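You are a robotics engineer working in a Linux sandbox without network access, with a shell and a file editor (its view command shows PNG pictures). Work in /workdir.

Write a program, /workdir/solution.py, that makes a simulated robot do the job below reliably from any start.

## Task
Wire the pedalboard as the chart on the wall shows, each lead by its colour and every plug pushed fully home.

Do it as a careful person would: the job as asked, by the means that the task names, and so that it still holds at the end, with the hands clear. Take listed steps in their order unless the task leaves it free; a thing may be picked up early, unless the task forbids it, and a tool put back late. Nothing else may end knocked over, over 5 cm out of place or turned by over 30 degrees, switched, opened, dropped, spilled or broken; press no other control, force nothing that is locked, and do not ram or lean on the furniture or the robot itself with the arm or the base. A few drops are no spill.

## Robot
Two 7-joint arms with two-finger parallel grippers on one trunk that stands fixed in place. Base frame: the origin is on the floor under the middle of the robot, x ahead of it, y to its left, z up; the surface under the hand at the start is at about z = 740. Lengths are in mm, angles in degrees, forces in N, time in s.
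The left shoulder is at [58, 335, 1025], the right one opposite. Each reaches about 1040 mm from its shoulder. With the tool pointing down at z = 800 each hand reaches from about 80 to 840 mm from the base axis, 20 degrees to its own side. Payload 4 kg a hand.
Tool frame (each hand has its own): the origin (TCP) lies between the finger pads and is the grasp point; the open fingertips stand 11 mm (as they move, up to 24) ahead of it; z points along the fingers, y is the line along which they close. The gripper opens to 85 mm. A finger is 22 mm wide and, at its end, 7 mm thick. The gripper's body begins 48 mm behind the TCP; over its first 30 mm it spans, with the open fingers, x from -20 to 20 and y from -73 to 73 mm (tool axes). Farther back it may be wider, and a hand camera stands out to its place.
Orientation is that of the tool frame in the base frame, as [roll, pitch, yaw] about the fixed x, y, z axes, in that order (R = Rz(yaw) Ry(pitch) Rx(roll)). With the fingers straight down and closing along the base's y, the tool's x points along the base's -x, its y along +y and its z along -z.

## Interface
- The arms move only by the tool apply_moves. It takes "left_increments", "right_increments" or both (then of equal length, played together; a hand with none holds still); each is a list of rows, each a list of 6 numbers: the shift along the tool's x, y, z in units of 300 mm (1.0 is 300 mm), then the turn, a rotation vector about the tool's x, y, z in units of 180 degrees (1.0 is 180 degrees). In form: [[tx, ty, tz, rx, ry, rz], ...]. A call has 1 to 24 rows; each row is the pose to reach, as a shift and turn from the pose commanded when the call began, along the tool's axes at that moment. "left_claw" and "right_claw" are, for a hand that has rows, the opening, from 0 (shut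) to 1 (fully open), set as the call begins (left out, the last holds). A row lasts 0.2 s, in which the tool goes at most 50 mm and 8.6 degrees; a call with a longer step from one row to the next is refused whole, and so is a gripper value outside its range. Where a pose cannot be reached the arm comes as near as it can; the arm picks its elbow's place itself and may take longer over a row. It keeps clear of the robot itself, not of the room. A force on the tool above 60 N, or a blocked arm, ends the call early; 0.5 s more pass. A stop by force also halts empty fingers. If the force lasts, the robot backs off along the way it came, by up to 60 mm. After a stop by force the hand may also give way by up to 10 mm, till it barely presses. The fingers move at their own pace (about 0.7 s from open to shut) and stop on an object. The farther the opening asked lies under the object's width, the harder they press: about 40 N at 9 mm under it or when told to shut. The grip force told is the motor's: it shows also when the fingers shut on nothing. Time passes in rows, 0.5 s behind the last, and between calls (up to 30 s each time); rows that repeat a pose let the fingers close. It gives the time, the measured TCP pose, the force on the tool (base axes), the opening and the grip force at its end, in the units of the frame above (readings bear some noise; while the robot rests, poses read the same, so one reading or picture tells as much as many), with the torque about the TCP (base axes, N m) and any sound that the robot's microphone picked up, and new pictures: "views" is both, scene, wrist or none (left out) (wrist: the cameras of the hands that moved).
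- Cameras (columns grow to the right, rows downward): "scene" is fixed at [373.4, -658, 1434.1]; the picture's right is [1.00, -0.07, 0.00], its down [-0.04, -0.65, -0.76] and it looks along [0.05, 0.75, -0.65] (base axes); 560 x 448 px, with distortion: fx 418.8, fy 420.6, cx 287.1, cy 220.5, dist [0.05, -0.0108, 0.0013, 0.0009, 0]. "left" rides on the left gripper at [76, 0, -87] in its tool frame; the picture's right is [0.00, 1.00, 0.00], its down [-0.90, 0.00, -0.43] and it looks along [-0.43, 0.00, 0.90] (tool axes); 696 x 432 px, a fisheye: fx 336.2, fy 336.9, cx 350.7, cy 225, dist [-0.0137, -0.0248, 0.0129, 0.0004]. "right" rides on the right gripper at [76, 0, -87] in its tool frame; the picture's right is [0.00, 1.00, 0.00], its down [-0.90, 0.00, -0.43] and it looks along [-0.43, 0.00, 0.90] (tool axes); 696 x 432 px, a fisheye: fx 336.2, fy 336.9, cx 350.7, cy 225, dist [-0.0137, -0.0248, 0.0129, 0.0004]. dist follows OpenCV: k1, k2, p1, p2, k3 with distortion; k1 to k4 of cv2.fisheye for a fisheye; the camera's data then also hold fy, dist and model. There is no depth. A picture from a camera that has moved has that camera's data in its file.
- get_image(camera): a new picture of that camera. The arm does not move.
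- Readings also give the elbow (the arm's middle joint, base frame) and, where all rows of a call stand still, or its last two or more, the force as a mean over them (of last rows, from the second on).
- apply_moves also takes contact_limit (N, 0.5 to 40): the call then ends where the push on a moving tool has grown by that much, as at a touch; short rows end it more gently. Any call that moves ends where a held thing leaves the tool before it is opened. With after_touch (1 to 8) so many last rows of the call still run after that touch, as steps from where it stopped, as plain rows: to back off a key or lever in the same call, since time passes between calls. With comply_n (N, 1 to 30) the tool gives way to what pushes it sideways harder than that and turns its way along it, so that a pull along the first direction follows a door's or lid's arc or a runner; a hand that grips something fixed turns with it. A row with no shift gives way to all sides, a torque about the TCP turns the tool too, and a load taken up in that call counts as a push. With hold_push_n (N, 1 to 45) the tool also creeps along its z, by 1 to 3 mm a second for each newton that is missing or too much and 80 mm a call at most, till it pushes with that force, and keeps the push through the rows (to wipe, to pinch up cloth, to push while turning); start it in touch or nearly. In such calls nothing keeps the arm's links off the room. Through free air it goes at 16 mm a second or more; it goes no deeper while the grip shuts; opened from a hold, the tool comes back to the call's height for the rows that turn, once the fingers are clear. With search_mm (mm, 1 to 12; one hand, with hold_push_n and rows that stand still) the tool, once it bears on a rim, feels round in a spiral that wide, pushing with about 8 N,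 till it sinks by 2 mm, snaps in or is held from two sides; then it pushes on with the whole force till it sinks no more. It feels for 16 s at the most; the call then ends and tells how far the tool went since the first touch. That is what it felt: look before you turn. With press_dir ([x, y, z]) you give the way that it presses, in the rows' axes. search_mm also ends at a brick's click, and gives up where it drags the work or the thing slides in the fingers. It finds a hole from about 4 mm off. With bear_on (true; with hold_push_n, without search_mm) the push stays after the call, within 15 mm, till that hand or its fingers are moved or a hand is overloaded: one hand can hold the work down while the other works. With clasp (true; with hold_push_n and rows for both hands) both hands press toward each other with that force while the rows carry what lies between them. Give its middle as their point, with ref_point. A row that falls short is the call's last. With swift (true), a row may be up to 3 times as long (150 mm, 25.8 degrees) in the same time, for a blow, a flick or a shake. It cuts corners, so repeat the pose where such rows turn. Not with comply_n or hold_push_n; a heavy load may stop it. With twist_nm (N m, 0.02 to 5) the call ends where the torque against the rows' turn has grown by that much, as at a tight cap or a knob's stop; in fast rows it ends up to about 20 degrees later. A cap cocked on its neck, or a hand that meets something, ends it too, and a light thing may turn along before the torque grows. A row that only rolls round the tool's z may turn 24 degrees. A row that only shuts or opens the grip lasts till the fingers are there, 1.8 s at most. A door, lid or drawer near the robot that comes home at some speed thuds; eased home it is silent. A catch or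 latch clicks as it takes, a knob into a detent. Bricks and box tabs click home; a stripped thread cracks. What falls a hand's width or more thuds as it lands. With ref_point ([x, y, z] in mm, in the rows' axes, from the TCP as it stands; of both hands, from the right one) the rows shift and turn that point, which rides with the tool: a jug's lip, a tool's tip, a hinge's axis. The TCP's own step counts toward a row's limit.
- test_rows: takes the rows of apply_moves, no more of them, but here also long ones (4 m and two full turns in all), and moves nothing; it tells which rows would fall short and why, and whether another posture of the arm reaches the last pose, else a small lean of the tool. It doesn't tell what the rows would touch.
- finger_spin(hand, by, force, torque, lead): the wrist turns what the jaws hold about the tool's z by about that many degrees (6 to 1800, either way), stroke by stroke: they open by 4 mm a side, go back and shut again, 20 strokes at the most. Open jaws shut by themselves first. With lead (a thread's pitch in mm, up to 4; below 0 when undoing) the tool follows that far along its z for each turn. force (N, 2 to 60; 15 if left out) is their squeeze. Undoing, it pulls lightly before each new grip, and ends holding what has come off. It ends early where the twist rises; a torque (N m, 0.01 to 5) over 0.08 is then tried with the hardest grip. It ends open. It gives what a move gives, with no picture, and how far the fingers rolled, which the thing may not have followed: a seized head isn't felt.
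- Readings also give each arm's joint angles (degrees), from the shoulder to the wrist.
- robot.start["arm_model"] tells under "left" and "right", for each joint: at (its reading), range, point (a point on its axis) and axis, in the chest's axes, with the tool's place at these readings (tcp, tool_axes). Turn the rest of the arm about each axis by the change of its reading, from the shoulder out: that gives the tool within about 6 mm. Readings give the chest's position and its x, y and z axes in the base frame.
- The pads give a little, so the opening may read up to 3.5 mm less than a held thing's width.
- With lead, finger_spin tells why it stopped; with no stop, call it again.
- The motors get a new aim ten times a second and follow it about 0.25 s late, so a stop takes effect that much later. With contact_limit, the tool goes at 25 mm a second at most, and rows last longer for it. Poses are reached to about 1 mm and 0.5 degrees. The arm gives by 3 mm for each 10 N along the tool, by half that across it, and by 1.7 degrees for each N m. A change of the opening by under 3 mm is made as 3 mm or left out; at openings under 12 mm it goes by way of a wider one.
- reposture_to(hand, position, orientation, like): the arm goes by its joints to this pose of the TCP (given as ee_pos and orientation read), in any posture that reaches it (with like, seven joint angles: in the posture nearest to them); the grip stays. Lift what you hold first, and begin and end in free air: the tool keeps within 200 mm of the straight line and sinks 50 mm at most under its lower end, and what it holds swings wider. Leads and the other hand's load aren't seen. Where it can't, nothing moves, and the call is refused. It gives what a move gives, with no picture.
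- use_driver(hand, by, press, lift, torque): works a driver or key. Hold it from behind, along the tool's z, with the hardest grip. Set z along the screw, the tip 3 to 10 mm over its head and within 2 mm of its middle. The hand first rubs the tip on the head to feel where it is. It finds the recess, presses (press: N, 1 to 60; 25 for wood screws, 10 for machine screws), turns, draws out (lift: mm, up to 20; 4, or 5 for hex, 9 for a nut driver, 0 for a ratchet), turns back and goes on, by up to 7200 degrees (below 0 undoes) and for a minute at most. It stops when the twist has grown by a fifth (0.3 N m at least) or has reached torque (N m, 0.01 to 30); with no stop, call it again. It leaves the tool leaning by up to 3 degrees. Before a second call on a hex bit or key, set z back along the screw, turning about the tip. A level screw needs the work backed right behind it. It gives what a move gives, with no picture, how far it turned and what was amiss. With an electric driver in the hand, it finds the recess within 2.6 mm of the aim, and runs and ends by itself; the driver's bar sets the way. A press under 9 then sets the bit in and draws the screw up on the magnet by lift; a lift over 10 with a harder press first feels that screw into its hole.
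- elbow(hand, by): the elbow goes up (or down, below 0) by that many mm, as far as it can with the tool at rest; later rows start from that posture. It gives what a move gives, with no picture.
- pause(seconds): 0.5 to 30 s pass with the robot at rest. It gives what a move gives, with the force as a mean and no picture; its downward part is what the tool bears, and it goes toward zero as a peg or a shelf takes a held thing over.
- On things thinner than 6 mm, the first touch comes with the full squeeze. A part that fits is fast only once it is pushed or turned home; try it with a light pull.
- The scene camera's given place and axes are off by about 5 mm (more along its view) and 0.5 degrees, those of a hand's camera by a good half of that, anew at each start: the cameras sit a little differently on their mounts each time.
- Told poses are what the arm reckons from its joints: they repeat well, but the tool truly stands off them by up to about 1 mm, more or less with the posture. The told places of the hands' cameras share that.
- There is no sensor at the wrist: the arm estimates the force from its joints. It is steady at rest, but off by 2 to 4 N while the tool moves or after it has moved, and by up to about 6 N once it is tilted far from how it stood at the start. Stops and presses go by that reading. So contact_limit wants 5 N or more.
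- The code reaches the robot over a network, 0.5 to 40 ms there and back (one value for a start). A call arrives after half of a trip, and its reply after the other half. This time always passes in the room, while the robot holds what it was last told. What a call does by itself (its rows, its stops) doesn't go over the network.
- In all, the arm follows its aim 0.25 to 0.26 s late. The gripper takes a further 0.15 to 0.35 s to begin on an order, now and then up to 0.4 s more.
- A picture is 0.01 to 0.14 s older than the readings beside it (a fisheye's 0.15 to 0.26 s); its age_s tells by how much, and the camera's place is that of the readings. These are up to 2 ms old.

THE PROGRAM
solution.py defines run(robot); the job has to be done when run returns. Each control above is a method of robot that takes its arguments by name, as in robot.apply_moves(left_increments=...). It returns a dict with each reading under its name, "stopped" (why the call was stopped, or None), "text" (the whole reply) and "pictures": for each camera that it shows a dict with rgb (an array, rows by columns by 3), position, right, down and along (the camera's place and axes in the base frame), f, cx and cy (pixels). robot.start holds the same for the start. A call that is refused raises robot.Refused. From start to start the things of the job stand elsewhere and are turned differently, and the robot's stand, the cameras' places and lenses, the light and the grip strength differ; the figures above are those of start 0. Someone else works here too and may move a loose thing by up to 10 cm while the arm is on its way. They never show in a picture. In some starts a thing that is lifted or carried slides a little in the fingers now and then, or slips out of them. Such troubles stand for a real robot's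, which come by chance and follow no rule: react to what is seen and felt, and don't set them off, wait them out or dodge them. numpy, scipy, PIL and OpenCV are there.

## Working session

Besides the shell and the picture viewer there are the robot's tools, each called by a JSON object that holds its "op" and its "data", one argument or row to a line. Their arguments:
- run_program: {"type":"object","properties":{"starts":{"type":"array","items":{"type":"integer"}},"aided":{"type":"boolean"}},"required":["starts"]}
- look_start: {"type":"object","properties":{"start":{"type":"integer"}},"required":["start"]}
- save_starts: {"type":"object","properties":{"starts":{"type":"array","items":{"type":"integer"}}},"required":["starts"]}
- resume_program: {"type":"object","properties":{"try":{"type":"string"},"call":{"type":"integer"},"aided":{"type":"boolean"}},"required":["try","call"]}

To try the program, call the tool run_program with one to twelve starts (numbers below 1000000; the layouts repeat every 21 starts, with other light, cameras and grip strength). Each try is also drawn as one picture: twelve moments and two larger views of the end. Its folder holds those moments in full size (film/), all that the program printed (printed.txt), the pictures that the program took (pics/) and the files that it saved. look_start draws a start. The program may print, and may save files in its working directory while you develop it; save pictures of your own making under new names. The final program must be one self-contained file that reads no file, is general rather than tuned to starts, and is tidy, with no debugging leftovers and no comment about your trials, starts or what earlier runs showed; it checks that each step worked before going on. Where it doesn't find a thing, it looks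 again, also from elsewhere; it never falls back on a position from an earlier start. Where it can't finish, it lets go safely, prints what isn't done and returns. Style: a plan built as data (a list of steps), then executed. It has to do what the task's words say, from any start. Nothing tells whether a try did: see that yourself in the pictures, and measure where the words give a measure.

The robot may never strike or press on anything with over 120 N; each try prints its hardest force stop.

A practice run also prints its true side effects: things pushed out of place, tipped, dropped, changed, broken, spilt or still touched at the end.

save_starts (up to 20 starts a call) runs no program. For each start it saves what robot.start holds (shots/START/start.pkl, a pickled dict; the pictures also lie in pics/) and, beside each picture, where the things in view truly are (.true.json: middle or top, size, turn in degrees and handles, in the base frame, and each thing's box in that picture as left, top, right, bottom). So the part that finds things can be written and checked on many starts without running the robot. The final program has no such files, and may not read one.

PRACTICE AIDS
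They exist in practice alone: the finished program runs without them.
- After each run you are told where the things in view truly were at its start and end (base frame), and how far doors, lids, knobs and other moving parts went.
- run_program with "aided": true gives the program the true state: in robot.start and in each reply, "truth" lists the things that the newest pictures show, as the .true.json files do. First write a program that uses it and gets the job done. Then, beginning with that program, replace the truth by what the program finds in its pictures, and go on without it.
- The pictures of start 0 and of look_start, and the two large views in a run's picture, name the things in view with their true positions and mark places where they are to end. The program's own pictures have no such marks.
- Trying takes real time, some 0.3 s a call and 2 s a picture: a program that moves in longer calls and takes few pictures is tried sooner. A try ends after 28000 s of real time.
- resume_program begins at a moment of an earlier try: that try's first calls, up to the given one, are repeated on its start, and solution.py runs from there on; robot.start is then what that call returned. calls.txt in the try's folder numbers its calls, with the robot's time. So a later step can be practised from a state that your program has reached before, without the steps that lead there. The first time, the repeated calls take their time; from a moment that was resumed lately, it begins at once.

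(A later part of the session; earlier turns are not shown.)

```bash
cd /workdir; for d in runs/012_*; do echo "== $d"; grep -v "  push" $d/log.txt | cut -c1-230 | sed 's/ 0\. / 0 /g; s/  */ /g' | head -75; done
```

```text
== runs/012_start0
[0 0s] STEP find the pedalboard
[0 0s] STEP calibrate the left camera
[10 26s] STEP calibrate the right camera
[20 54s] STEP read the chart
[21 59s] STEP find the leads
[24 69s] STEP plug the green lead into FUZZ OUT
[28 83s] handles [0. 0 0. 0 0. 0 0. 0 0. 0 0. 0 0. 0 0.] direct True plug [382.3 -27.7 747.1] 31.3 spot [379.7 -25.4 747.1]
[31 90s] took 0.29 13.9
[33 94s] truth green [ 11.3 0.9 -17.3] 0.0 90
[34 98s] lineup [ 2. 17. 0.] -> [ 1.5 19. -3.7] q 0.38 aside 0.1 centre [ 10.6 -0.3 -19.5] hole [-0. -0. 0.1]
[39 106s] truth green [ 12.2 1. -16.5] 0.0 94
[40 107s] lineup [ 1.5 19. -3.7] -> [ 1.2 18.7 -0.9] q 0.29 aside 0.12 centre [ 11.4 -0.3 -18.2] hole [-0. -0. -0.1]
[40 107s] SETBACK the plug sits badly in the fingers
[45 114s] STEP plug the green lead into FUZZ OUT
[47 120s] gap FUZZ OUT None
[51 135s] handles [0. 0 0. 0 0. 0 0. 0 0. 0 0. 0 0. 0 0.] direct True plug [379.8 -24.5 747. ] -0.43 spot [379.7 -25.4 747.1]
[54 143s] took 0.19 13.7
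[56 147s] truth green [ 10.9 1.1 -17.5] 0.0 90
[57 151s] lineup [ 1.9 17. 0 ] -> [ 1.4 19.6 -0.6] q 0.57 aside 0.38 centre [ 10.4 -0.6 -19.7] hole [-0. -0.2 0 ]
[73 174s] gap FUZZ OUT -1.53
[73 174s] STEP plug the green lead into ECHO IN
[76 185s] handles [0. 1. 0 0. 0 0. 0 0. 0 0. 0 0. 0 0. 0.] direct True plug [411.6 -74.9 747. ] -57.07 spot [409.7 -75.4 747.1]
[79 193s] took 0.11 13.9
[81 197s] truth green [ 11.2 -0.2 -16.9] -1.0 90
[82 201s] lineup [ 2.2 17. 0 ] -> [ 2.1 18.3 -2.7] q 0.48 aside 0.44 centre [ 11.2 0 -18.7] hole [ 0 0.1 -0.1]
[87 209s] truth green [ 11.4 0.4 -16.1] 1.0 93
[88 210s] lineup [ 2.1 18.3 -2.7] -> [ 1.6 17.8 -1.4] q 0.46 aside 0.19 centre [ 11.4 0.2 -17.5] hole [0. 0.4 0 ]
[104 234s] gap ECHO IN -1.87
[104 234s] STEP plug the purple lead into POWER 18V
[106 239s] handles [0. 0 0. 0 0. 0 0. 0 0. 0 0. 0 0. 0 0.] direct True plug [ 424.8 -179.4 746.1] 23.66 spot [ 429.6 -175.4 746.1]
[109 246s] took -0.09 12.0
[111 250s] truth purple [ 2.3 0.2 -17.6] 0.0 90
[112 253s] lineup [ 3.2 18. 0 ] -> [ 2.9 17.8 -2.3] q 0.63 aside 0.61 centre [ 2.5 -0.5 -17.8] hole [ 0 0.4 -0.3]
[123 270s] gap POWER 18V -0.07
[123 270s] STEP plug the purple lead into ECHO DC
[125 276s] handles [0. 0 0. 0 0. 0 0. 0 0. 0 0. 0 0. 0 0.] direct True plug [ 455.5 -229.2 746.1] -47.79 spot [ 449.6 -215.4 746.1]
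[128 283s] took 0.01 11.5
[130 287s] truth purple [ 2.3 -0.5 -18.6] 0.0 90
[131 290s] lineup [ 3.3 18. 0 ] -> [ 2.9 17.9 -1.4] q 0.74 aside 0.27 centre [ 2.4 -0.5 -17.9] hole [-0. -0.3 0.3]
[142 308s] gap ECHO DC -0.21
[142 308s] STEP plug the orange lead into POWER 9V
[145 318s] handles [0. 0 0. 0 0. 0 0. 0 0. 0 0. 0 0. 0 0.] direct True plug [422.8 43.5 746.1] -22.89 spot [419.1 43.9 746.1]
[148 325s] took 0.29 12.0
[150 329s] truth orange [ 3. 0.4 -18.4] 0.0 90
[151 334s] lineup [ 3. 18. 0.] -> [ 3. 19.3 -0.8] q 0.83 aside 1.01 centre [ 2.6 -0.6 -19.3] hole [ 0 0.2 -0.1]
[162 350s] gap POWER 9V 0.23
[162 350s] STEP plug the orange lead into FUZZ DC
[164 355s] handles [ 0 0 0 0 0 9. 33. 63. 92. 107. 108. 106. 95. 90. 90.] direct True plug [478.3 108.3 746.1] 16.63 spot [449.2 63.9 746.1]
[166 361s] !! stopped in row 17 (left hand): the force on the tool changed by as much as was asked; the commanded pose now lies on the row's line, as far along as the tool got None
[167 362s] took 0.19 11.5
[169 366s] truth orange [ 2. 0.9 -18.3] 0.0 89
[170 369s] lineup [ 2.4 18. 0 ] -> [ 1. 25.4 -19.7] q 0.77 aside 0.87 centre [ 0.6 -0.7 -25.2] hole [ 0 0.4 -0. ]
[170 369s] SETBACK the plug sits badly in the fingers
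[175 376s] STEP plug the orange lead into FUZZ DC
[178 384s] handles [ 0 90. 112. 119. 104. 91. 85. 87. 98. 123. 146. 152. 154. 163. 188.] direct True plug [449.3 80. 746.1] 20.96 spot [449.1 48.9 746.1]
[181 391s] took 0.19 11.5
[183 394s] truth orange [ 2.3 0.7 -17.9] 1.0 87
[184 398s] lineup [ 2.8 18. 0 ] -> [ 2.1 18.4 -3.4] q 0.71 aside -0.05 centre [ 1.6 -0.2 -18.4] hole [ 0 0.1 -0.3]
[195 415s] gap FUZZ DC -0.33
[195 415s] STEP plug the yellow lead into FUZZ IN
[197 420s] handles [0. 0 0. 0 0. 0 0. 0 0. 0 0. 0 0. 0 1.] direct True plug [473.3 163.1 747. ] 58.3 spot [449.2 143.9 747.1]
[200 427s] took 0.19 13.7
[202 431s] truth yellow [ 10.7 0.5 -17.4] 0.0 90
[203 434s] lineup [ 1.7 17. 0 ] -> [ 1. 18.4 -2.9] q 0.65 aside 0.92 centre [ 10. -0.5 -18.9] hole [0. 0 0.2]
[218 457s] gap FUZZ IN -0.98
[218 457s] STEP plug the yellow lead into BOOST OUT
[220 462s] handles [0. 0 0. 0 0. 0 0. 0 0. 0 0. 0 0. 0 0.] direct True plug [427.2 191.7 747.1] 48.94 spot [429.3 188.9 747.1]
[223 470s] took 0.29 13.9
[225 473s] truth yellow [ 10.8 1. -16.8] 0.0 90
[226 477s] lineup [ 1.8 17. 0 ] -> [ 1.5 18.1 -1.6] q 0.61 aside 0.61 centre [ 10.5 -0.5 -18.3] hole [0. 0.2 0.1]
[241 499s] gap BOOST OUT -1.04
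[242 501s] gap BOOST OUT -1.51
[242 501s] gap FUZZ IN -1.03
[242 501s] gap FUZZ DC -0.08
[242 501s] gap FUZZ OUT -1.33
== runs/012_start3
[0 0s] STEP find the pedalboard
[0 0s] STEP calibrate the left camera
[5 14s] ?? time: 14.0
left_ee_pos: [477.3, 27.0, 868.2]
left_orientation: [-179.9, 26.4, -166.9]
left_ft_force: [1.7, -1.4, 0.9]
left_wrist_torque: [0.09, 0.18, 0.17]
left_grip_width: 85.3
left_grasp_force: 0.0
left_joint angles: [88.9, 93.9, 120.9, 106.8, -86.9, 94.3, -175.4]
left_elbow: [83.0, -89.0, 991.1]
left hand out of reach, approached as far as the arm can: row 4 (row 4: joint 7 at its end (1 is at 
[5 14s] SETBACK the left hand did not get through: None
[5 14s] STEP calibrate the left camera
[6 16s] SETBACK the left hand did not get through: None
[6 16s] STEP take the hands away
[7 19s] SETBACK the left hand did not get through: None
[7 19s] STEP take the hands away
[8 21s] SETBACK the left hand did not get through: None
[8 21s] END real 19.72 {'left': (array([0., 0., 0., 0., 0., 0.]), array([547. , 62. , 783.5]), 0), 'right': (array([0., 0., 0., 0., 0., 0.]), array([547. , 62. , 783.5]), 0)}
== runs/012_start5
[0 0s] STEP find the pedalboard
[0 0s] STEP calibrate the left camera
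[10 25s] STEP calibrate the right camera
[20 53s] STEP read the chart
[21 58s] STEP find the leads
[24 68s] STEP plug the green lead into FUZZ OUT
[27 76s] handles [0. 0 0. 0 0. 0 0. 0 0. 0 0. 0 0. 0 0.] direct True plug [478.6 -79.9 747. ] 10.27 spot [449.7 -70. 747.1]
[30 83s] took 0.22 13.7
[32 88s] truth green [ 11.5 0.2 -17.5] 0.0 90
[33 91s] lineup [ 2.4 17. 0 ] -> [ 2.4 18.9 -3.7] q 0.33 aside 0.17 centre [ 11.3 -0.1 -19.5] hole [-0. -0.1 -0.3]
[38 98s] truth green [ 12.4 0.1 -16.9] 0.0 94
[39 100s] lineup [ 2.4 18.9 -3.7] -> [ 0.6 17.6 -0.9] q 0.33 aside 0.47 centre [ 10.7 -0.4 -17.1] hole [ 0 0.1 -0.2]
[54 125s] gap FUZZ OUT -1.57
[54 125s] STEP plug the green lead into ECHO IN
[57 135s] handles [0. 0 0. 0 0. 0 0. 0 0. 0 0. 0 0. 0 0.] direct True plug [ 483.3 -120.2 747. ] -38.74 spot [ 449.6 -125. 747.1]
[60 142s] took 0.12 13.7
[62 145s] truth green [ 11.9 -0.4 -18. ] 0.0 90
[63 150s] lineup [ 2.5 17. 0 ] -> [ 2. 18. -2.2] q 0.48 aside 0.44 centre [ 11. -0.2 -18.3] hole [-0. -0.3 -0.2]
[78 171s] gap ECHO IN -0.92
[78 171s] STEP plug the purple lead into POWER 18V
[80 176s] handles [0. 0 0. 0 0. 0 0. 0 0. 0 0. 0 0. 0 0.] direct True plug [ 446.4 -206.4 746.1] 26.76 spot [ 449.6 -205. 746.1]
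[83 183s] took 0.22 11.9
[85 187s] truth purple [ 2.2 0.3 -18.3] 0.0 90
[86 190s] lineup [ 3.2 18. 0 ] -> [ 2.7 17.9 -1.4] q 0.65 aside 0.34 centre [ 2.2 -0.1 -17.9] hole [-0. -0. -0.4]
[97 207s] gap POWER 18V 0.05
[97 207s] STEP plug the purple lead into ECHO DC
[99 213s] handles [0. 0 0. 0 0. 0 0. 0 0. 0 0. 0 0. 0 0.] direct True plug [ 471.4 -256.7 746.1] -50.88 spot [ 449.6 -215. 746.1]
[102 220s] took 0.32 11.5
[104 224s] truth purple [ 2.8 0.4 -18.7] 0.0 92
[105 228s] lineup [ 3.3 18. 0 ] -> [ 2.9 17.7 0.2] q 0.66 aside 0.0 centre [ 2.4 -0. -17.7] hole None
[116 245s] gap ECHO DC 0.55
[116 245s] STEP plug the orange lead into POWER 9V
[119 254s] handles [0. 0 0. 0 0. 0 0. 0 0. 0 0. 0 0. 0 0.] direct True plug [392.2 79.6 746.1] 10.31 spot [389.2 80.6 746.2]
[122 261s] took 0.04 11.9
[124 265s] truth orange [ 2.1 0 -19.4] 0.0 90
[125 270s] lineup [ 3.1 18. 0 ] -> [ 2.6 19. -1.2] q 0.59 aside -0.7 centre [ 2.1 0.7 -19. ] hole [-0. 0.1 -0.2]
[136 287s] gap POWER 9V 0.15
[136 287s] STEP plug the orange lead into FUZZ DC
[138 292s] handles [0. 0 0. 0 0. 0 0. 0 0. 0 0. 0 0. 0 0.] direct True plug [391.9 137.3 746.1] 70.37 spot [389.1 135.6 746.2]
[141 299s] took 0.14 11.5
[143 304s] truth orange [ 1.8 0.3 -18.2] 0.0 90
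[144 307s] lineup [ 3.4 18. 0 ] -> [ 2.4 17.9 -0.5] q 0.59 aside -0.44 centre [ 1.9 0.6 -17.9] hole [-0. 0 0.1]
[155 324s] gap FUZZ DC -0.35
[155 324s] STEP plug the yellow lead into FUZZ IN
[157 328s] handles [0. 0 0. 0 0. 0 0. 0 0. 0 0. 0 0. 0 0.] direct True plug [394. 191.5 747.1] 10.17 spot [398.9 190.6 747.2]
[160 335s] took -0.06 13.7
[162 339s] truth yellow [ 11.5 0.2 -17.2] 0.0 90
[163 343s] lineup [ 2.3 17. 0 ] -> [ 1.9 18.1 -1. ] q 0.61 aside 0.34 centre [ 10.9 0.1 -18.3] hole [-0. 0.6 0.2]
[178 365s] gap FUZZ IN -1.45
[178 365s] STEP plug the yellow lead into BOOST OUT
[180 370s] handles [0. 0 0. 0 0. 0 0. 0 0. 0 0. 0 0. 0 0.] direct True plug [392. 241.3 747.1] 65.85 spot [388.8 235.6 747.2]
[183 378s] took -0.16 13.7
[185 383s] truth yellow [ 11.6 -0.4 -17.3] 0.0 90
[186 386s] lineup [ 2.4 17. 0 ] -> [ 1.8 18. -2.2] q 0.48 aside -0.07 centre [ 10.8 0.7 -18.4] hole [-0. 0.2 0.2]
[201 408s] gap BOOST OUT -1.78
[202 410s] gap BOOST OUT -1.84
[202 410s] gap FUZZ IN -1.59
[202 410s] gap FUZZ DC -0.63
[202 410s] gap FUZZ OUT -1.51
[204 418s] gap POWER 9V 0.2
[204 418s] gap POWER 18V -0.16
[204 418s] gap ECHO IN -1.35
[204 418s] gap ECHO DC 0.04
[204 418s] STEP take the hands away
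[205 422s] END real 546.23 {'left': (array([-2.3, 2.5, 0.8, -0.4, 0 , -0.4]), array([539.4, 16. , 783.7]), np.float64(0.14365058579697537)), 'right': (array([ 0.1, -1.7, 0.5, 0.5, 0.1, 0.3]), array([539.7, 14.9, 783.6]),
```

```bash
cd /workdir && cat build.sh && wc -l src/*.py && cat src/a_vision.py
```

```text
#!/bin/sh
cd /workdir && cat src/a_vision.py src/b_scene.py src/c_hand.py src/d_job.py src/z_dev.py > solution.py && python -m py_compile solution.py && wc -l solution.py
  318 src/a_vision.py
  278 src/b_scene.py
  133 src/c_hand.py
  474 src/d_job.py
   39 src/z_dev.py
 1242 total
"""Wire the pedalboard as the chart on the wall shows.

Both hand cameras are calibrated on the row of jacks, the chart is read, and a plan with one step
for each plug is built and executed. Lengths are in mm, angles in degrees, forces in N.
"""
from dataclasses import dataclass, replace
from functools import cached_property
from itertools import permutations, product

import cv2
import numpy as np
from scipy.ndimage import map_coordinates
from scipy.optimize import least_squares
from scipy.spatial.transform import Rotation

UP = np.array([0.0, 0.0, 1.0])
TABLE_Z = 740.0
FINGERTIP = 24.0        # nearly shut fingertips ahead of the TCP
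CABLE_WIDTH = 4.0


@dataclass(frozen=True)
class PlugType:
    radius: float
    body: float         # length of the coloured body
    pin: float
    grip: float         # where it is held, behind the front of the body
    catch: float        # the jack's spring bears when the body is nearer to the pedal than this
    boot: float = 10.0


@dataclass(frozen=True)
class Jack:
    name: str
    offset: float       # to the left of the board's middle
    takes: PlugType


PATCH = PlugType(radius=7.0, body=32.0, pin=28.0, grip=18.0, catch=13.0)
POWER = PlugType(radius=6.0, body=25.0, pin=9.0, grip=15.5, catch=4.8)
JACKS = (
    Jack("BOOST IN", 206, PATCH), Jack("BOOST OUT", 142, PATCH),
    Jack("FUZZ IN", 91, PATCH), Jack("FUZZ DC", 58, POWER), Jack("FUZZ OUT", 25, PATCH),
    Jack("POWER 9V", -26, POWER), Jack("POWER 12V", -58, POWER), Jack("POWER 18V", -90, POWER),
    Jack("ECHO IN", -141, PATCH), Jack("ECHO DC", -174, POWER), Jack("ECHO OUT", -207, PATCH),
)
RED_PEDAL, BLUE_PEDAL = 58.0, -174.0    # their middles along the board
JACK_HEIGHT, PEDAL_HEIGHT = 43.5, 63.0  # over the table

# Hue, half the width of its band, and the saturation of a full pixel.
LEAD_COLOURS = {"yellow": (54, 16, 0.6), "orange": (23, 12, 0.55),
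                "green": (135, 30, 0.42), "purple": (271, 28, 0.38)}
COLOURS = {**LEAD_COLOURS, "red": (2, 14, 0.5), "blue": (217, 24, 0.45)}


# ---------------------------------------------------------------- geometry

def unit(v):
    return v / np.linalg.norm(v, axis=-1, keepdims=True)


def heading(yaw, pitch=0.0):
    """Unit vector with this yaw, rising by pitch."""
    yaw, pitch = np.radians(yaw), np.radians(pitch)
    return np.stack([np.cos(yaw) * np.cos(pitch), np.sin(yaw) * np.cos(pitch),
                     np.sin(pitch) + 0 * yaw], axis=-1)


def yaw_of(v):
    return np.degrees(np.arctan2(v[..., 1], v[..., 0]))


def wrap(angle, period=360.0):
    return (angle + period / 2) % period - period / 2


def tool_axes(yaw, tilt=0.0, roll=0.0):
    """Fingers down, camera facing along yaw; tilt swings the fingertips forward, roll to the left."""
    return Rotation.from_euler("yxz", [-tilt, roll, yaw], degrees=True).as_matrix() @ np.diag([-1.0, 1.0, -1.0])


def lookup(image, uv):
    """Interpolate an image at an array of (column, row) points."""
    return map_coordinates(image, [uv[..., 1], uv[..., 0]], order=1)


def patch(middle, yaw, alongs, acrosses):
    """A level grid of points around each middle, turned by its yaw."""
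    along, across = (grid.reshape(-1, 1) for grid in np.meshgrid(alongs, acrosses))
    return middle[..., None, :] + along * heading(yaw)[..., None, :] + across * heading(yaw + 90)[..., None, :]


def peak_offset(before, at, after):
    """Where a parabola through three samples has its top, from the middle one."""
    return 0.5 * (before - after) / np.minimum(before - 2 * at + after, -1e-6)


@dataclass(frozen=True)
class Board:
    """The middle of the row of jacks and the way that plugs go in."""
    middle: np.ndarray
    yaw: float

    @property
    def inward(self):
        return heading(self.yaw)

    @property
    def left(self):
        return heading(self.yaw + 90)

    @property
    def table(self):
        return self.middle[2] - JACK_HEIGHT

    def at(self, front, left, height=JACK_HEIGHT):
        """The point so far in front of the jacks, left of the middle and over the table."""
        return (self.middle - np.multiply.outer(front, self.inward) + np.multiply.outer(left, self.left)
                + np.multiply.outer(height - JACK_HEIGHT, UP))

    def front_of(self, point):
        return (self.middle - point) @ self.inward

    def left_of(self, point):
        return (point - self.middle) @ self.left


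@dataclass(frozen=True)
class Plug:
    """A plug's pose: the middle of its body and the way its pin points."""
    colour: str
    kind: PlugType
    middle: np.ndarray
    axis: np.ndarray
    likeness: float = 0.0   # how well the picture matched when it was found

    @property
    def yaw(self):
        return float(yaw_of(self.axis))

    @property
    def pitch(self):
        return float(np.degrees(np.arcsin(self.axis[2])))

    @property
    def grip(self):
        return self.along(self.kind.body / 2 - self.kind.grip)

    @property
    def tip(self):
        return self.along(self.kind.body / 2 + self.kind.pin)

    @property
    def tail(self):
        return self.along(-self.kind.body / 2 - self.kind.boot)

    def along(self, distance):
        return self.middle + np.multiply.outer(distance, self.axis)

    def posed(self, middle, axis):
        return replace(self, middle=middle, axis=axis)

    def nudged(self, change):
        """Changed by (ahead, left, up, yaw, pitch)."""
        shift = change[0] * heading(self.yaw) + change[1] * heading(self.yaw + 90) + change[2] * UP
        return self.posed(self.middle + shift, heading(self.yaw + change[3], self.pitch + change[4]))


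# ---------------------------------------------------------------- pictures

class View:
    """A picture of a hand's fisheye camera, with the error of its mount taken out."""

    def __init__(self, picture, mount=np.zeros(6), shift=0.0):
        self.picture = picture
        axes = Rotation.from_matrix(np.array([picture[k] for k in ("right", "down", "along")]).T)
        self.position = np.asarray(picture["position"], float) + axes.apply(mount[:3]) + shift
        self.axes = (axes * Rotation.from_rotvec(mount[3:], degrees=True)).as_matrix()
        self.focal = np.array([picture["f"], picture.get("fy", picture["f"])])
        self.centre = np.array([picture["cx"], picture["cy"]])
        self.lens = np.r_[np.asarray(picture.get("dist", np.zeros(4)))[3::-1], 1.0]

    def project(self, points):
        local = (points - self.position) @ self.axes
        radial = np.hypot(local[..., 0], local[..., 1]) + 1e-9
        angle = np.arctan2(radial, local[..., 2])
        scale = angle * np.polyval(self.lens, angle ** 2) / radial
        return self.centre + self.focal * local[..., :2] * scale[..., None]

    def sample(self, image, points):
        return lookup(image, self.project(points))

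    @cached_property
    def balanced(self):
        rgb = self.picture["rgb"].astype(np.float32)
        level = rgb.mean(axis=2)
        neutral = (level > 40) & (level < 235) & (np.ptp(rgb, axis=2) < 0.3 * level)
        return rgb / np.median(rgb[neutral] / level[neutral, None], axis=0) if neutral.any() else rgb

    @cached_property
    def grey(self):
        return self.balanced.mean(axis=2)

    @cached_property
    def chroma(self):
        """Complex image: its angle is the hue."""
        red, green, blue = np.moveaxis(cv2.GaussianBlur(self.balanced, (0, 0), 0.6), 2, 0)
        return red - (green + blue) / 2 + 0.866j * (green - blue)

    @cached_property
    def saturation(self):
        return (np.abs(self.chroma) / (self.balanced.max(axis=2) + 15)).astype(np.float32)

    def share(self, colour):
        """From 0 to 1, how much of each pixel has this colour, in light or shade."""
        hue, width, full = COLOURS[colour]
        off = np.abs(wrap(np.angle(self.chroma, deg=True) - hue))
        strength = np.clip((self.saturation / full - 0.25) / 0.65, 0, 1)
        return (strength * np.clip(3 * (1 - off / width), 0, 1)).astype(np.float32)

    def tint(self, colour):
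        """The colour's strength, in proportion to the part of a pixel that it covers."""
        turned = self.chroma * np.exp(-1j * np.radians(COLOURS[colour][0]))
        return np.maximum(turned.real - 1.5 * np.abs(turned.imag), 0).astype(np.float32)


def plug_outline(plug, eye):
    """Points on the edge of a plug's colour as seen from eye, and the way out of the colour."""
    kind, axis = plug.kind, plug.axis
    sight = eye - plug.middle
    across = sight - (sight @ axis) * axis
    near, side = unit(across), unit(np.cross(axis, across))
    half, radius = kind.body / 2, kind.radius - 0.3
    graze = np.degrees(np.arccos(radius / np.linalg.norm(across)))
    points, outward = [], []

    def add(distance, radius, angles, way=None):
        radial = np.outer(np.cos(np.radians(angles)), near) + np.outer(np.sin(np.radians(angles)), side)
        points.append(plug.along(distance) + radius * radial)
        outward.append(radial if way is None else np.tile(way * axis, (len(angles), 1)))

    for distance in np.arange(half - 1.8, 1.5 - half, -1.0):
        add(distance, radius, [graze, -graze])
    for end in (1, -1):
        face_shows = end * (sight @ axis) > half + 0.2 * np.linalg.norm(across)
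        if not face_shows:
            add(end * (half - 0.2), radius, [-45, -30, -15, 0, 15, 30, 45], end)
        elif end < 0:
            add(-half, 3.7, [-30, -10, 10, 30], end)
    add(-half - kind.boot, CABLE_WIDTH / 2, [-30, -10, 10, 30], 1)
    for distance in (1.5, 2.2, 2.9):
        add(-half - kind.boot - distance, CABLE_WIDTH / 2, [90, -90])
    return np.vstack(points), np.vstack(outward)


def carried(points, plug, changes):
    """Where points on a plug go when it changes by (ahead, left, up, yaw, pitch)."""
    changes = np.atleast_2d(changes)
    frame = np.array([heading(plug.yaw), heading(plug.yaw + 90), UP])
    turns = Rotation.from_rotvec(np.outer(changes[:, 3], UP) - np.outer(changes[:, 4], frame[1]), degrees=True)
    return (plug.middle + changes[:, :3] @ frame)[:, None] + (points - plug.middle) @ turns.inv().as_matrix()


def find_edges(view, tint, points, outward, reach):
    """For each outline point: the colour's edge near it, the edge's normal, and whether it is clear."""
    pixels = view.project(points)
    normals = unit(view.project(points + 0.1 * outward) - pixels)
    steps = np.arange(-reach - 1.5, reach + 1.6, 0.5)
    lines = pixels[:, None] + steps[:, None] * normals[:, None]
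    sideways = (normals[:, ::-1] * [1, -1])[:, None]
    profile = sum(lookup(tint, lines + k * sideways) for k in (-1, 0, 1)) / 3
    fall = cv2.GaussianBlur(profile[:, :-2] - profile[:, 2:], (7, 1), 1.2)
    rows, best = np.arange(len(fall)), fall[:, 1:-1].argmax(axis=1) + 1
    offset = peak_offset(fall[rows, best - 1], fall[rows, best], fall[rows, best + 1])
    clear = (np.abs(offset) <= 0.5) & (fall[rows, best] > max(1e-3, 0.12 * np.median(fall.max(axis=1))))
    return pixels + (steps[best + 1] + 0.5 * offset)[:, None] * normals, normals, clear


def nothing_hidden(points, eye):
    return np.zeros(points.shape[:-1], bool)


def fit_plug(views, guess, spread, reaches=(6, 3, 2), hidden=nothing_hidden):
    """Fit a plug's outline to the views; spread tells how far (ahead, left, up, yaw, pitch) may be off.

    Gives the plug and, for the view that confirms the least of its outline, how much that is.
    """
    tints = [view.tint(guess.colour) for view in views]
    change = np.zeros(5)
    for reach in reaches:
        start, sightings = guess.nudged(change), []
        for view, tint in zip(views, tints):
            points, outward = plug_outline(start, view.position)
            shows = ~hidden(points, view.position)
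            sightings.append((view, points[shows], *find_edges(view, tint, points[shows], outward[shows], reach)))

        def misses(step):
            return [np.where(clear, ((view.project(carried(points, start, step)[0]) - edges) * normals).sum(axis=1), 9)
                    for view, points, edges, normals, clear in sightings]

        step = least_squares(lambda step: np.concatenate(misses(step) + [0.6 * (change + step) / spread]),
                             np.zeros(5), loss="soft_l1", f_scale=0.5, max_nfev=25).x
        change = change + step
    return guess.nudged(change), min(np.mean(np.abs(miss) < 1.2) for miss in misses(step))


def search_plug(views, guess, hidden):
    """Of the places where a held plug may have slid, the one whose outline suits the views best."""
    changes = np.array(list(product(np.arange(-9, 9.1, 1.5), [0], np.arange(-7.5, 9.1, 1.5), [0], range(-36, 37, 4))))
    score = -0.002 * np.abs(changes) @ [1, 0, 1, 0, 0.3]
    for view in views:
        share = view.share(guess.colour)
        points, outward = plug_outline(guess, view.position)
        inside, outside = (carried(points + depth * outward, guess, changes) for depth in (-1.3, 1.3))
        shows = ~hidden(inside, view.position)
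        contrast = view.sample(share, inside) - view.sample(share, outside)
        score = score + (contrast * shows).sum(axis=1) / (shows.sum(axis=1) + 10)
    return guess.nudged(changes[score.argmax()])
```

```bash
cd /workdir && cat src/b_scene.py
```

```text
# ---------------------------------------------------------------- the board and its chart

def find_board(views):
    """Roughly place the board by the tops of its red and blue pedals; None if they don't show."""
    cell, width, depth = 2.0, 48, 57
    aheads, lefts = np.arange(300.0, 950, cell), np.arange(-700.0, 700, cell)
    apart = round((RED_PEDAL - BLUE_PEDAL) / cell)
    shares = {colour: [view.share(colour) for view in views] for colour in ("red", "blue")}
    best, board = 0.3, None
    for yaw in range(-12, 13, 2):
        level = Board(np.array([0, 0, TABLE_Z + JACK_HEIGHT]), yaw)
        tops = level.at(-aheads[:, None], lefts, PEDAL_HEIGHT)
        pixels = [view.project(tops) for view in views]
        fits = {}
        for colour, images in shares.items():
            seen = sum(lookup(image, uv) for image, uv in zip(images, pixels))
            inner = cv2.boxFilter(seen, -1, (width, depth), normalize=False)
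            outer = cv2.boxFilter(seen, -1, (width + 12, depth + 12), normalize=False)
            fits[colour] = np.maximum(inner - (outer - inner) / 2, 0) / (width * depth)
        score = np.sqrt(fits["red"][:, apart:] * fits["blue"][:, :-apart]) * (1 - 0.02 * abs(yaw))
        row, column = np.unravel_index(score.argmax(), score.shape)
        if score[row, column] > best:
            best = score[row, column]
            board = Board(level.at(depth * cell / 2 - aheads[row], lefts[column] - BLUE_PEDAL), yaw)
    return board


JACK_CELL, JACK_RADIUS = 0.25, 6.0


def jack_match(view, board, jack, span):
    """How well the pedal's front looks like this jack, for each shift (up, left) within span."""
    steps = np.arange(-span - JACK_RADIUS, span + JACK_RADIUS + 0.01, JACK_CELL)
    face = view.sample(view.grey, board.at(0, jack.offset + steps, JACK_HEIGHT + steps[:, None]))
    face -= face.mean()
    inner = steps[np.abs(steps) <= JACK_RADIUS + 0.01]
    radius = np.hypot(inner, inner[:, None])
    if jack.takes is PATCH:
        shape, mask = np.clip((radius - 3.0) / 1.2, 0, 1), radius < 5.6
    else:
        shape, mask = np.exp(-((radius - 3.9) / 0.6) ** 2), radius < 5.3
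    shape = unit(((shape - shape[mask].mean()) * mask).ravel()).reshape(mask.shape)

    def total(image, weights):
        return cv2.matchTemplate(image, weights.astype(np.float32), cv2.TM_CCORR)

    variation = np.maximum(total(face ** 2, mask) - total(face, mask) ** 2 / mask.sum(), 0)
    faces_camera = unit(board.at(0, jack.offset) - view.position) @ board.inward > 0.3
    return total(face, shape) / np.sqrt(variation + mask.sum()) * faces_camera


def find_jacks(view, board, span, jacks=JACKS):
    """Where the jacks show on the pedals' front, all shifted alike by up to span: {jack: point}."""
    matches = [jack_match(view, board, jack, span) for jack in jacks]
    joint = sum(np.maximum(cv2.dilate(match, np.ones((9, 9))), 0) ** 4 for match in matches)
    common = np.unravel_index(cv2.GaussianBlur(joint, (0, 0), 3).argmax(), joint.shape)
    near = np.zeros(joint.shape, bool)
    near[tuple(slice(max(at - 10, 1), min(at + 11, len(joint) - 1)) for at in common)] = True
    found = {}
    for jack, match in zip(jacks, matches):
        row, column = np.unravel_index((match * near).argmax(), match.shape)
        if match[row, column] > 0.6:
            fine = np.array([peak_offset(*match[row - 1:row + 2, column]),
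                             peak_offset(*match[row, column - 1:column + 2])])
            if np.abs(fine).max() <= 1:
                up, left = (fine + [row, column]) * JACK_CELL - span
                found[jack] = board.at(0, jack.offset + left, JACK_HEIGHT + up)
    return found


def calibrate(pictures, board):
    """The camera's mount and the board's place that explain the jacks in all pictures; None if none do."""
    state = np.r_[np.zeros(6), board.middle, board.yaw]
    for span in (16, 10, 4):
        sightings = []
        for picture in pictures:
            view = View(picture, state[:6])
            found = find_jacks(view, Board(state[6:9], state[9]), span)
            if len(found) >= 3:
                sightings.append((picture, np.array([jack.offset for jack in found], float),
                                  view.project(np.array(list(found.values())))))
        if len(sightings) < 4:
            return None

        def misses(trial):
            return np.concatenate([View(picture, trial[:6]).project(Board(trial[6:9], trial[9]).at(0, offsets))
                                   - pixels for picture, offsets, pixels in sightings]).ravel()

        def unlikely(trial):
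            return np.r_[trial[:3] / 3, trial[3:6] / 0.5, [trial[8] - JACK_HEIGHT - TABLE_Z] * 8]

        state = least_squares(lambda trial: np.r_[misses(trial), unlikely(trial)],
                              state, loss="soft_l1", f_scale=0.7).x
    if np.median(np.abs(misses(state))) > 0.8:
        return None
    return state[:6], Board(state[6:9], state[9])


def read_chart(view, board):
    """The two jacks that the chart joins in each colour; None if it can't be read."""
    cell, wall = 1.5, -200.0
    lefts, heights = np.arange(-400.0, 400, cell), np.arange(150.0, 450, cell)
    pixels = view.project(board.at(wall, lefts, heights[:, None]))
    boxes = []
    for colour in ("red", "blue"):
        mask = cv2.morphologyEx((lookup(view.share(colour), pixels) > 0.5).astype(np.uint8),
                                cv2.MORPH_OPEN, np.ones((3, 3)))
        count, _, stats, _ = cv2.connectedComponentsWithStats(cv2.morphologyEx(mask, cv2.MORPH_CLOSE,
                                                                               np.ones((7, 7))))
        if count < 2:
            return None
        column, row, width, _, _ = stats[1 + stats[1:, cv2.CC_STAT_AREA].argmax()]
        boxes.append((lefts[column] + (width - 1) * cell / 2, heights[row]))
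    red, blue = np.array(boxes)
    scale = (red - blue) / (RED_PEDAL - BLUE_PEDAL)
    wiring = {colour: [] for colour in LEAD_COLOURS}
    shares = {colour: view.share(colour) for colour in LEAD_COLOURS}
    for jack in JACKS:
        left, foot = blue + scale * (jack.offset - BLUE_PEDAL)
        below = board.at(wall, left + scale[0] * np.arange(-9.0, 10), foot - scale[0] * np.arange(6.0, 24)[:, None])
        for colour, share in shares.items():
            if np.median(view.sample(share, below).max(axis=1)) > 0.4:
                wiring[colour].append(jack)
    wiring = {colour: jacks for colour, jacks in wiring.items() if jacks}
    pairs = all(len(jacks) == 2 and jacks[0].takes is jacks[1].takes for jacks in wiring.values())
    return wiring if pairs and len(wiring) == len(LEAD_COLOURS) else None


def plug_at(board, colour, jack, gap=0.0):
    """A plug in line with the jack, with this gap between its body and the pedal."""
    return Plug(colour, jack.takes, board.at(gap + jack.takes.body / 2, jack.offset), board.inward)


def find_in_jack(view, board, colour, jack):
    """The plug of this colour that sticks in the jack, however deep; None if there is none."""
    kind, share = jack.takes, view.share(colour)
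    gaps = np.arange(-4.0, kind.pin)
    middles = board.at(gaps + kind.body / 2, jack.offset, JACK_HEIGHT + 3)
    acrosses = np.linspace(-0.6, 0.6, 5) * kind.radius
    body = view.sample(share, patch(middles, board.yaw, np.linspace(-0.4, 0.5, 10) * -kind.body, acrosses))
    boot = view.sample(share, patch(middles, board.yaw, -kind.body / 2 - np.arange(6.0, 10), acrosses))
    score = body.mean(axis=1) - boot.mean(axis=1)
    if score.max() < 0.4:
        return None
    guess = plug_at(board, colour, jack, gaps[score.argmax()])
    return fit_plug([view], guess, np.array([6, 1, 0.1, 1, 0.1]), reaches=(9, 3, 2))[0]


# ---------------------------------------------------------------- the leads on the table

FAINT, PLAIN = 0.85, 1.25   # likeness of a plug that is partly covered, and of one in full view
DEBUG = []


@dataclass(frozen=True)
class Handle:
    """A place where the fingers can take a lead: the body of a plug, or its cable."""
    point: np.ndarray
    yaw: float
    width: float

    @property
    def opening(self):
        return max(self.width + 8, 14)


class TableMap:
    """The table in front of the board as one view shows it, with a pixel to the mm."""
    FRONTS, LEFTS = np.arange(0.0, 331), np.arange(-350.0, 351)

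    def __init__(self, view, board, kinds):
        self.view, self.board = view, board
        self.points = board.at(self.FRONTS[:, None], self.LEFTS, 6.0)
        self.pixels = view.project(self.points)
        sights = self.points - view.position
        at_jacks = view.position + sights * (board.middle[2] - view.position[2]) / sights[..., 2:]
        self.usable = (unit(sights)[..., 2] < -0.62) & (board.front_of(at_jacks) > 34) & (self.FRONTS[:, None] > 12)
        self.shares = {colour: self.layer(view.share(colour)) for colour in kinds}
        self.plugs = {colour: self.find_plugs(colour, kind) for colour, kind in kinds.items()}

    def layer(self, image):
        return lookup(image, self.pixels)

    def cells(self, points):
        return np.stack([self.board.left_of(points) - self.LEFTS[0], self.board.front_of(points)], axis=-1)

    def sample(self, layer, points):
        return lookup(layer, self.cells(points))

    def find_plugs(self, colour, kind):
        """The loose plugs of a colour: a thick bar with a bare pin before it, a black boot and a thin cable behind."""
        share, grey = self.shares[colour], self.layer(self.view.grey)
        plain = np.clip(2 - self.layer(self.view.saturation) / 0.14, 0, 1)
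        dark = np.clip(2 - 2 * grey / (cv2.blur(grey, (31, 31)) + 5), 0, 1) * (1 - share)
        solid = cv2.morphologyEx(share, cv2.MORPH_OPEN, cv2.getStructuringElement(cv2.MORPH_ELLIPSE, (9, 9)))
        thin = cv2.dilate(share - solid, np.ones((5, 5)))
        thick = (cv2.blur(solid, (11, 11)) > 0.3) & self.usable
        middles, yaws = self.points[::2, ::2][thick[::2, ::2]][:, None], np.arange(-180.0, 180, 6)
        half, radius = kind.body / 2, kind.radius

        def seen(layer, alongs, acrosses):
            return self.sample(layer, patch(middles, yaws, alongs, acrosses)).mean(axis=2)

        body = seen((share + solid) / 2, np.linspace(2 - half, half - 2, 7), [1.8 - radius, 0, radius - 1.8])
        flanks = seen(np.maximum(solid, 0.4 * (1 - plain)), np.linspace(-half, half, 5), [-radius - 4, radius + 4])
        ends = seen(solid, [-half - 13, -half - 6, half + 6], [-4, 0, 4])
        boot = seen(dark, -half - np.array([4, 6, 8]), [0])
        cable = seen(thin, -half - kind.boot - np.array([4, 8, 12]), [0])
        pin = seen(plain, half + np.linspace(5, kind.pin + 8, 6), [-1, 1])
        score = body - flanks - ends + 0.3 * (boot + cable + pin)
        found = []
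        while score.size and score.max() > FAINT and len(found) < 2:
            index, turn = np.unravel_index(score.argmax(), score.shape)
            middle = np.r_[middles[index, 0, :2], self.board.table + radius]
            guess = Plug(colour, kind, middle, heading(yaws[turn]), score.max())
            found.append(fit_plug([self.view], guess, np.array([4, 4, 0.1, 8, 0.1]))[0])
            DEBUG.append((found[-1], score.max(), [f[index, turn] for f in (body, flanks, ends, boot, cable, pin)]))
            offsets = middles[:, 0] - middle
            score[(np.abs(offsets @ guess.axis) < 0.9 * kind.body)
                  & (np.abs(offsets @ np.cross(UP, guess.axis)) < 1.7 * radius)] = 0
        return found

    def cable_handles(self, plug):
        """Places on the cable behind a plug, as far as it can be followed."""
        point, yaw, handles = plug.tail, plug.yaw, []
        turns = np.arange(-30.0, 31, 3)
        for _ in range(14):
            onward = patch(point, yaw + turns, [-4, -7, -10, -13], [-1, 0, 1])
            follows = self.sample(self.shares[plug.colour], onward).mean(axis=1) - 0.003 * np.abs(turns)
            if follows.max() < 0.2:
                break
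            yaw += turns[follows.argmax()]
            point = point - 5 * heading(yaw)
            handles.append(Handle(point, yaw, CABLE_WIDTH))
        return handles

    def clutter(self, plug):
        """All that lies about, but for this plug and the things of its colour."""
        off = np.abs(wrap(np.angle(self.view.chroma, deg=True) - COLOURS[plug.colour][0]))
        foreign = (self.view.saturation > 0.17) & (off > COLOURS[plug.colour][1]) & (self.view.grey > 18)
        layer = cv2.morphologyEx((self.layer(foreign.astype(np.float32)) > 0.5).astype(np.uint8),
                                 cv2.MORPH_OPEN, np.ones((2, 2)))
        for other in sum(self.plugs.values(), []):
            if other.likeness > PLAIN and np.linalg.norm(other.middle - plug.middle) > 8:
                ends = np.rint(self.cells(np.array([other.tail, other.tip]))).astype(int).tolist()
                cv2.line(layer, *ends, 1, 7)
        return layer.astype(np.float32)

    def crowding(self, plug, handles):
        """For each handle, the area that other things take up where the fingers would go."""
        clutter, own = self.clutter(plug), (self.shares[plug.colour] > 0.5).astype(np.float32)
        alongs, areas = np.arange(-13.0, 15), []
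        for handle in handles:
            acrosses = np.arange(-handle.opening / 2 - 8, handle.opening / 2 + 8.5)
            beside = acrosses[np.abs(acrosses) > handle.width / 2 + 3]
            areas.append(self.sample(clutter, patch(handle.point, handle.yaw, alongs, acrosses)).sum()
                         + self.sample(own, patch(handle.point, handle.yaw, alongs, beside)).sum())
        return np.array(areas)

    def pin_is_crossed(self, plug):
        pin = patch(plug.tip, plug.yaw, -np.arange(plug.kind.pin), [-6, -5, 5, 6])
        return self.sample(self.clutter(plug), pin).sum() > 4

    def free_spot(self, plug, jack, mate):
        """The plug laid straight on a clear part of the table, near its jack and in reach of its mate."""
        board = self.board
        room = cv2.distanceTransform((self.clutter(plug) < 0.5).astype(np.uint8), cv2.DIST_L2, 3)
        spots = board.at(np.arange(90.0, 181, 10)[:, None], np.arange(-230.0, 221, 5),
                         plug.kind.radius).reshape(-1, 3)
        body = self.sample(room, patch(spots, board.yaw, np.arange(-25, 26, 5), [0])).min(axis=1)
        pin = self.sample(room, patch(spots, board.yaw, plug.kind.body / 2 + np.arange(plug.kind.pin), [0]))
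        cost = (0.1 * np.linalg.norm(spots - plug.middle, axis=1) + 0.03 * np.abs(board.left_of(spots) - jack.offset)
                - np.minimum(body, 26) - 0.4 * np.minimum(pin.min(axis=1), 10)
                + np.maximum(np.linalg.norm(spots - mate, axis=1) - 200, 0)
                + 0.3 * np.maximum(40 - np.abs(board.left_of(spots) - board.left_of(mate)), 0))
        return plug.posed(spots[cost.argmin()], board.inward)
```

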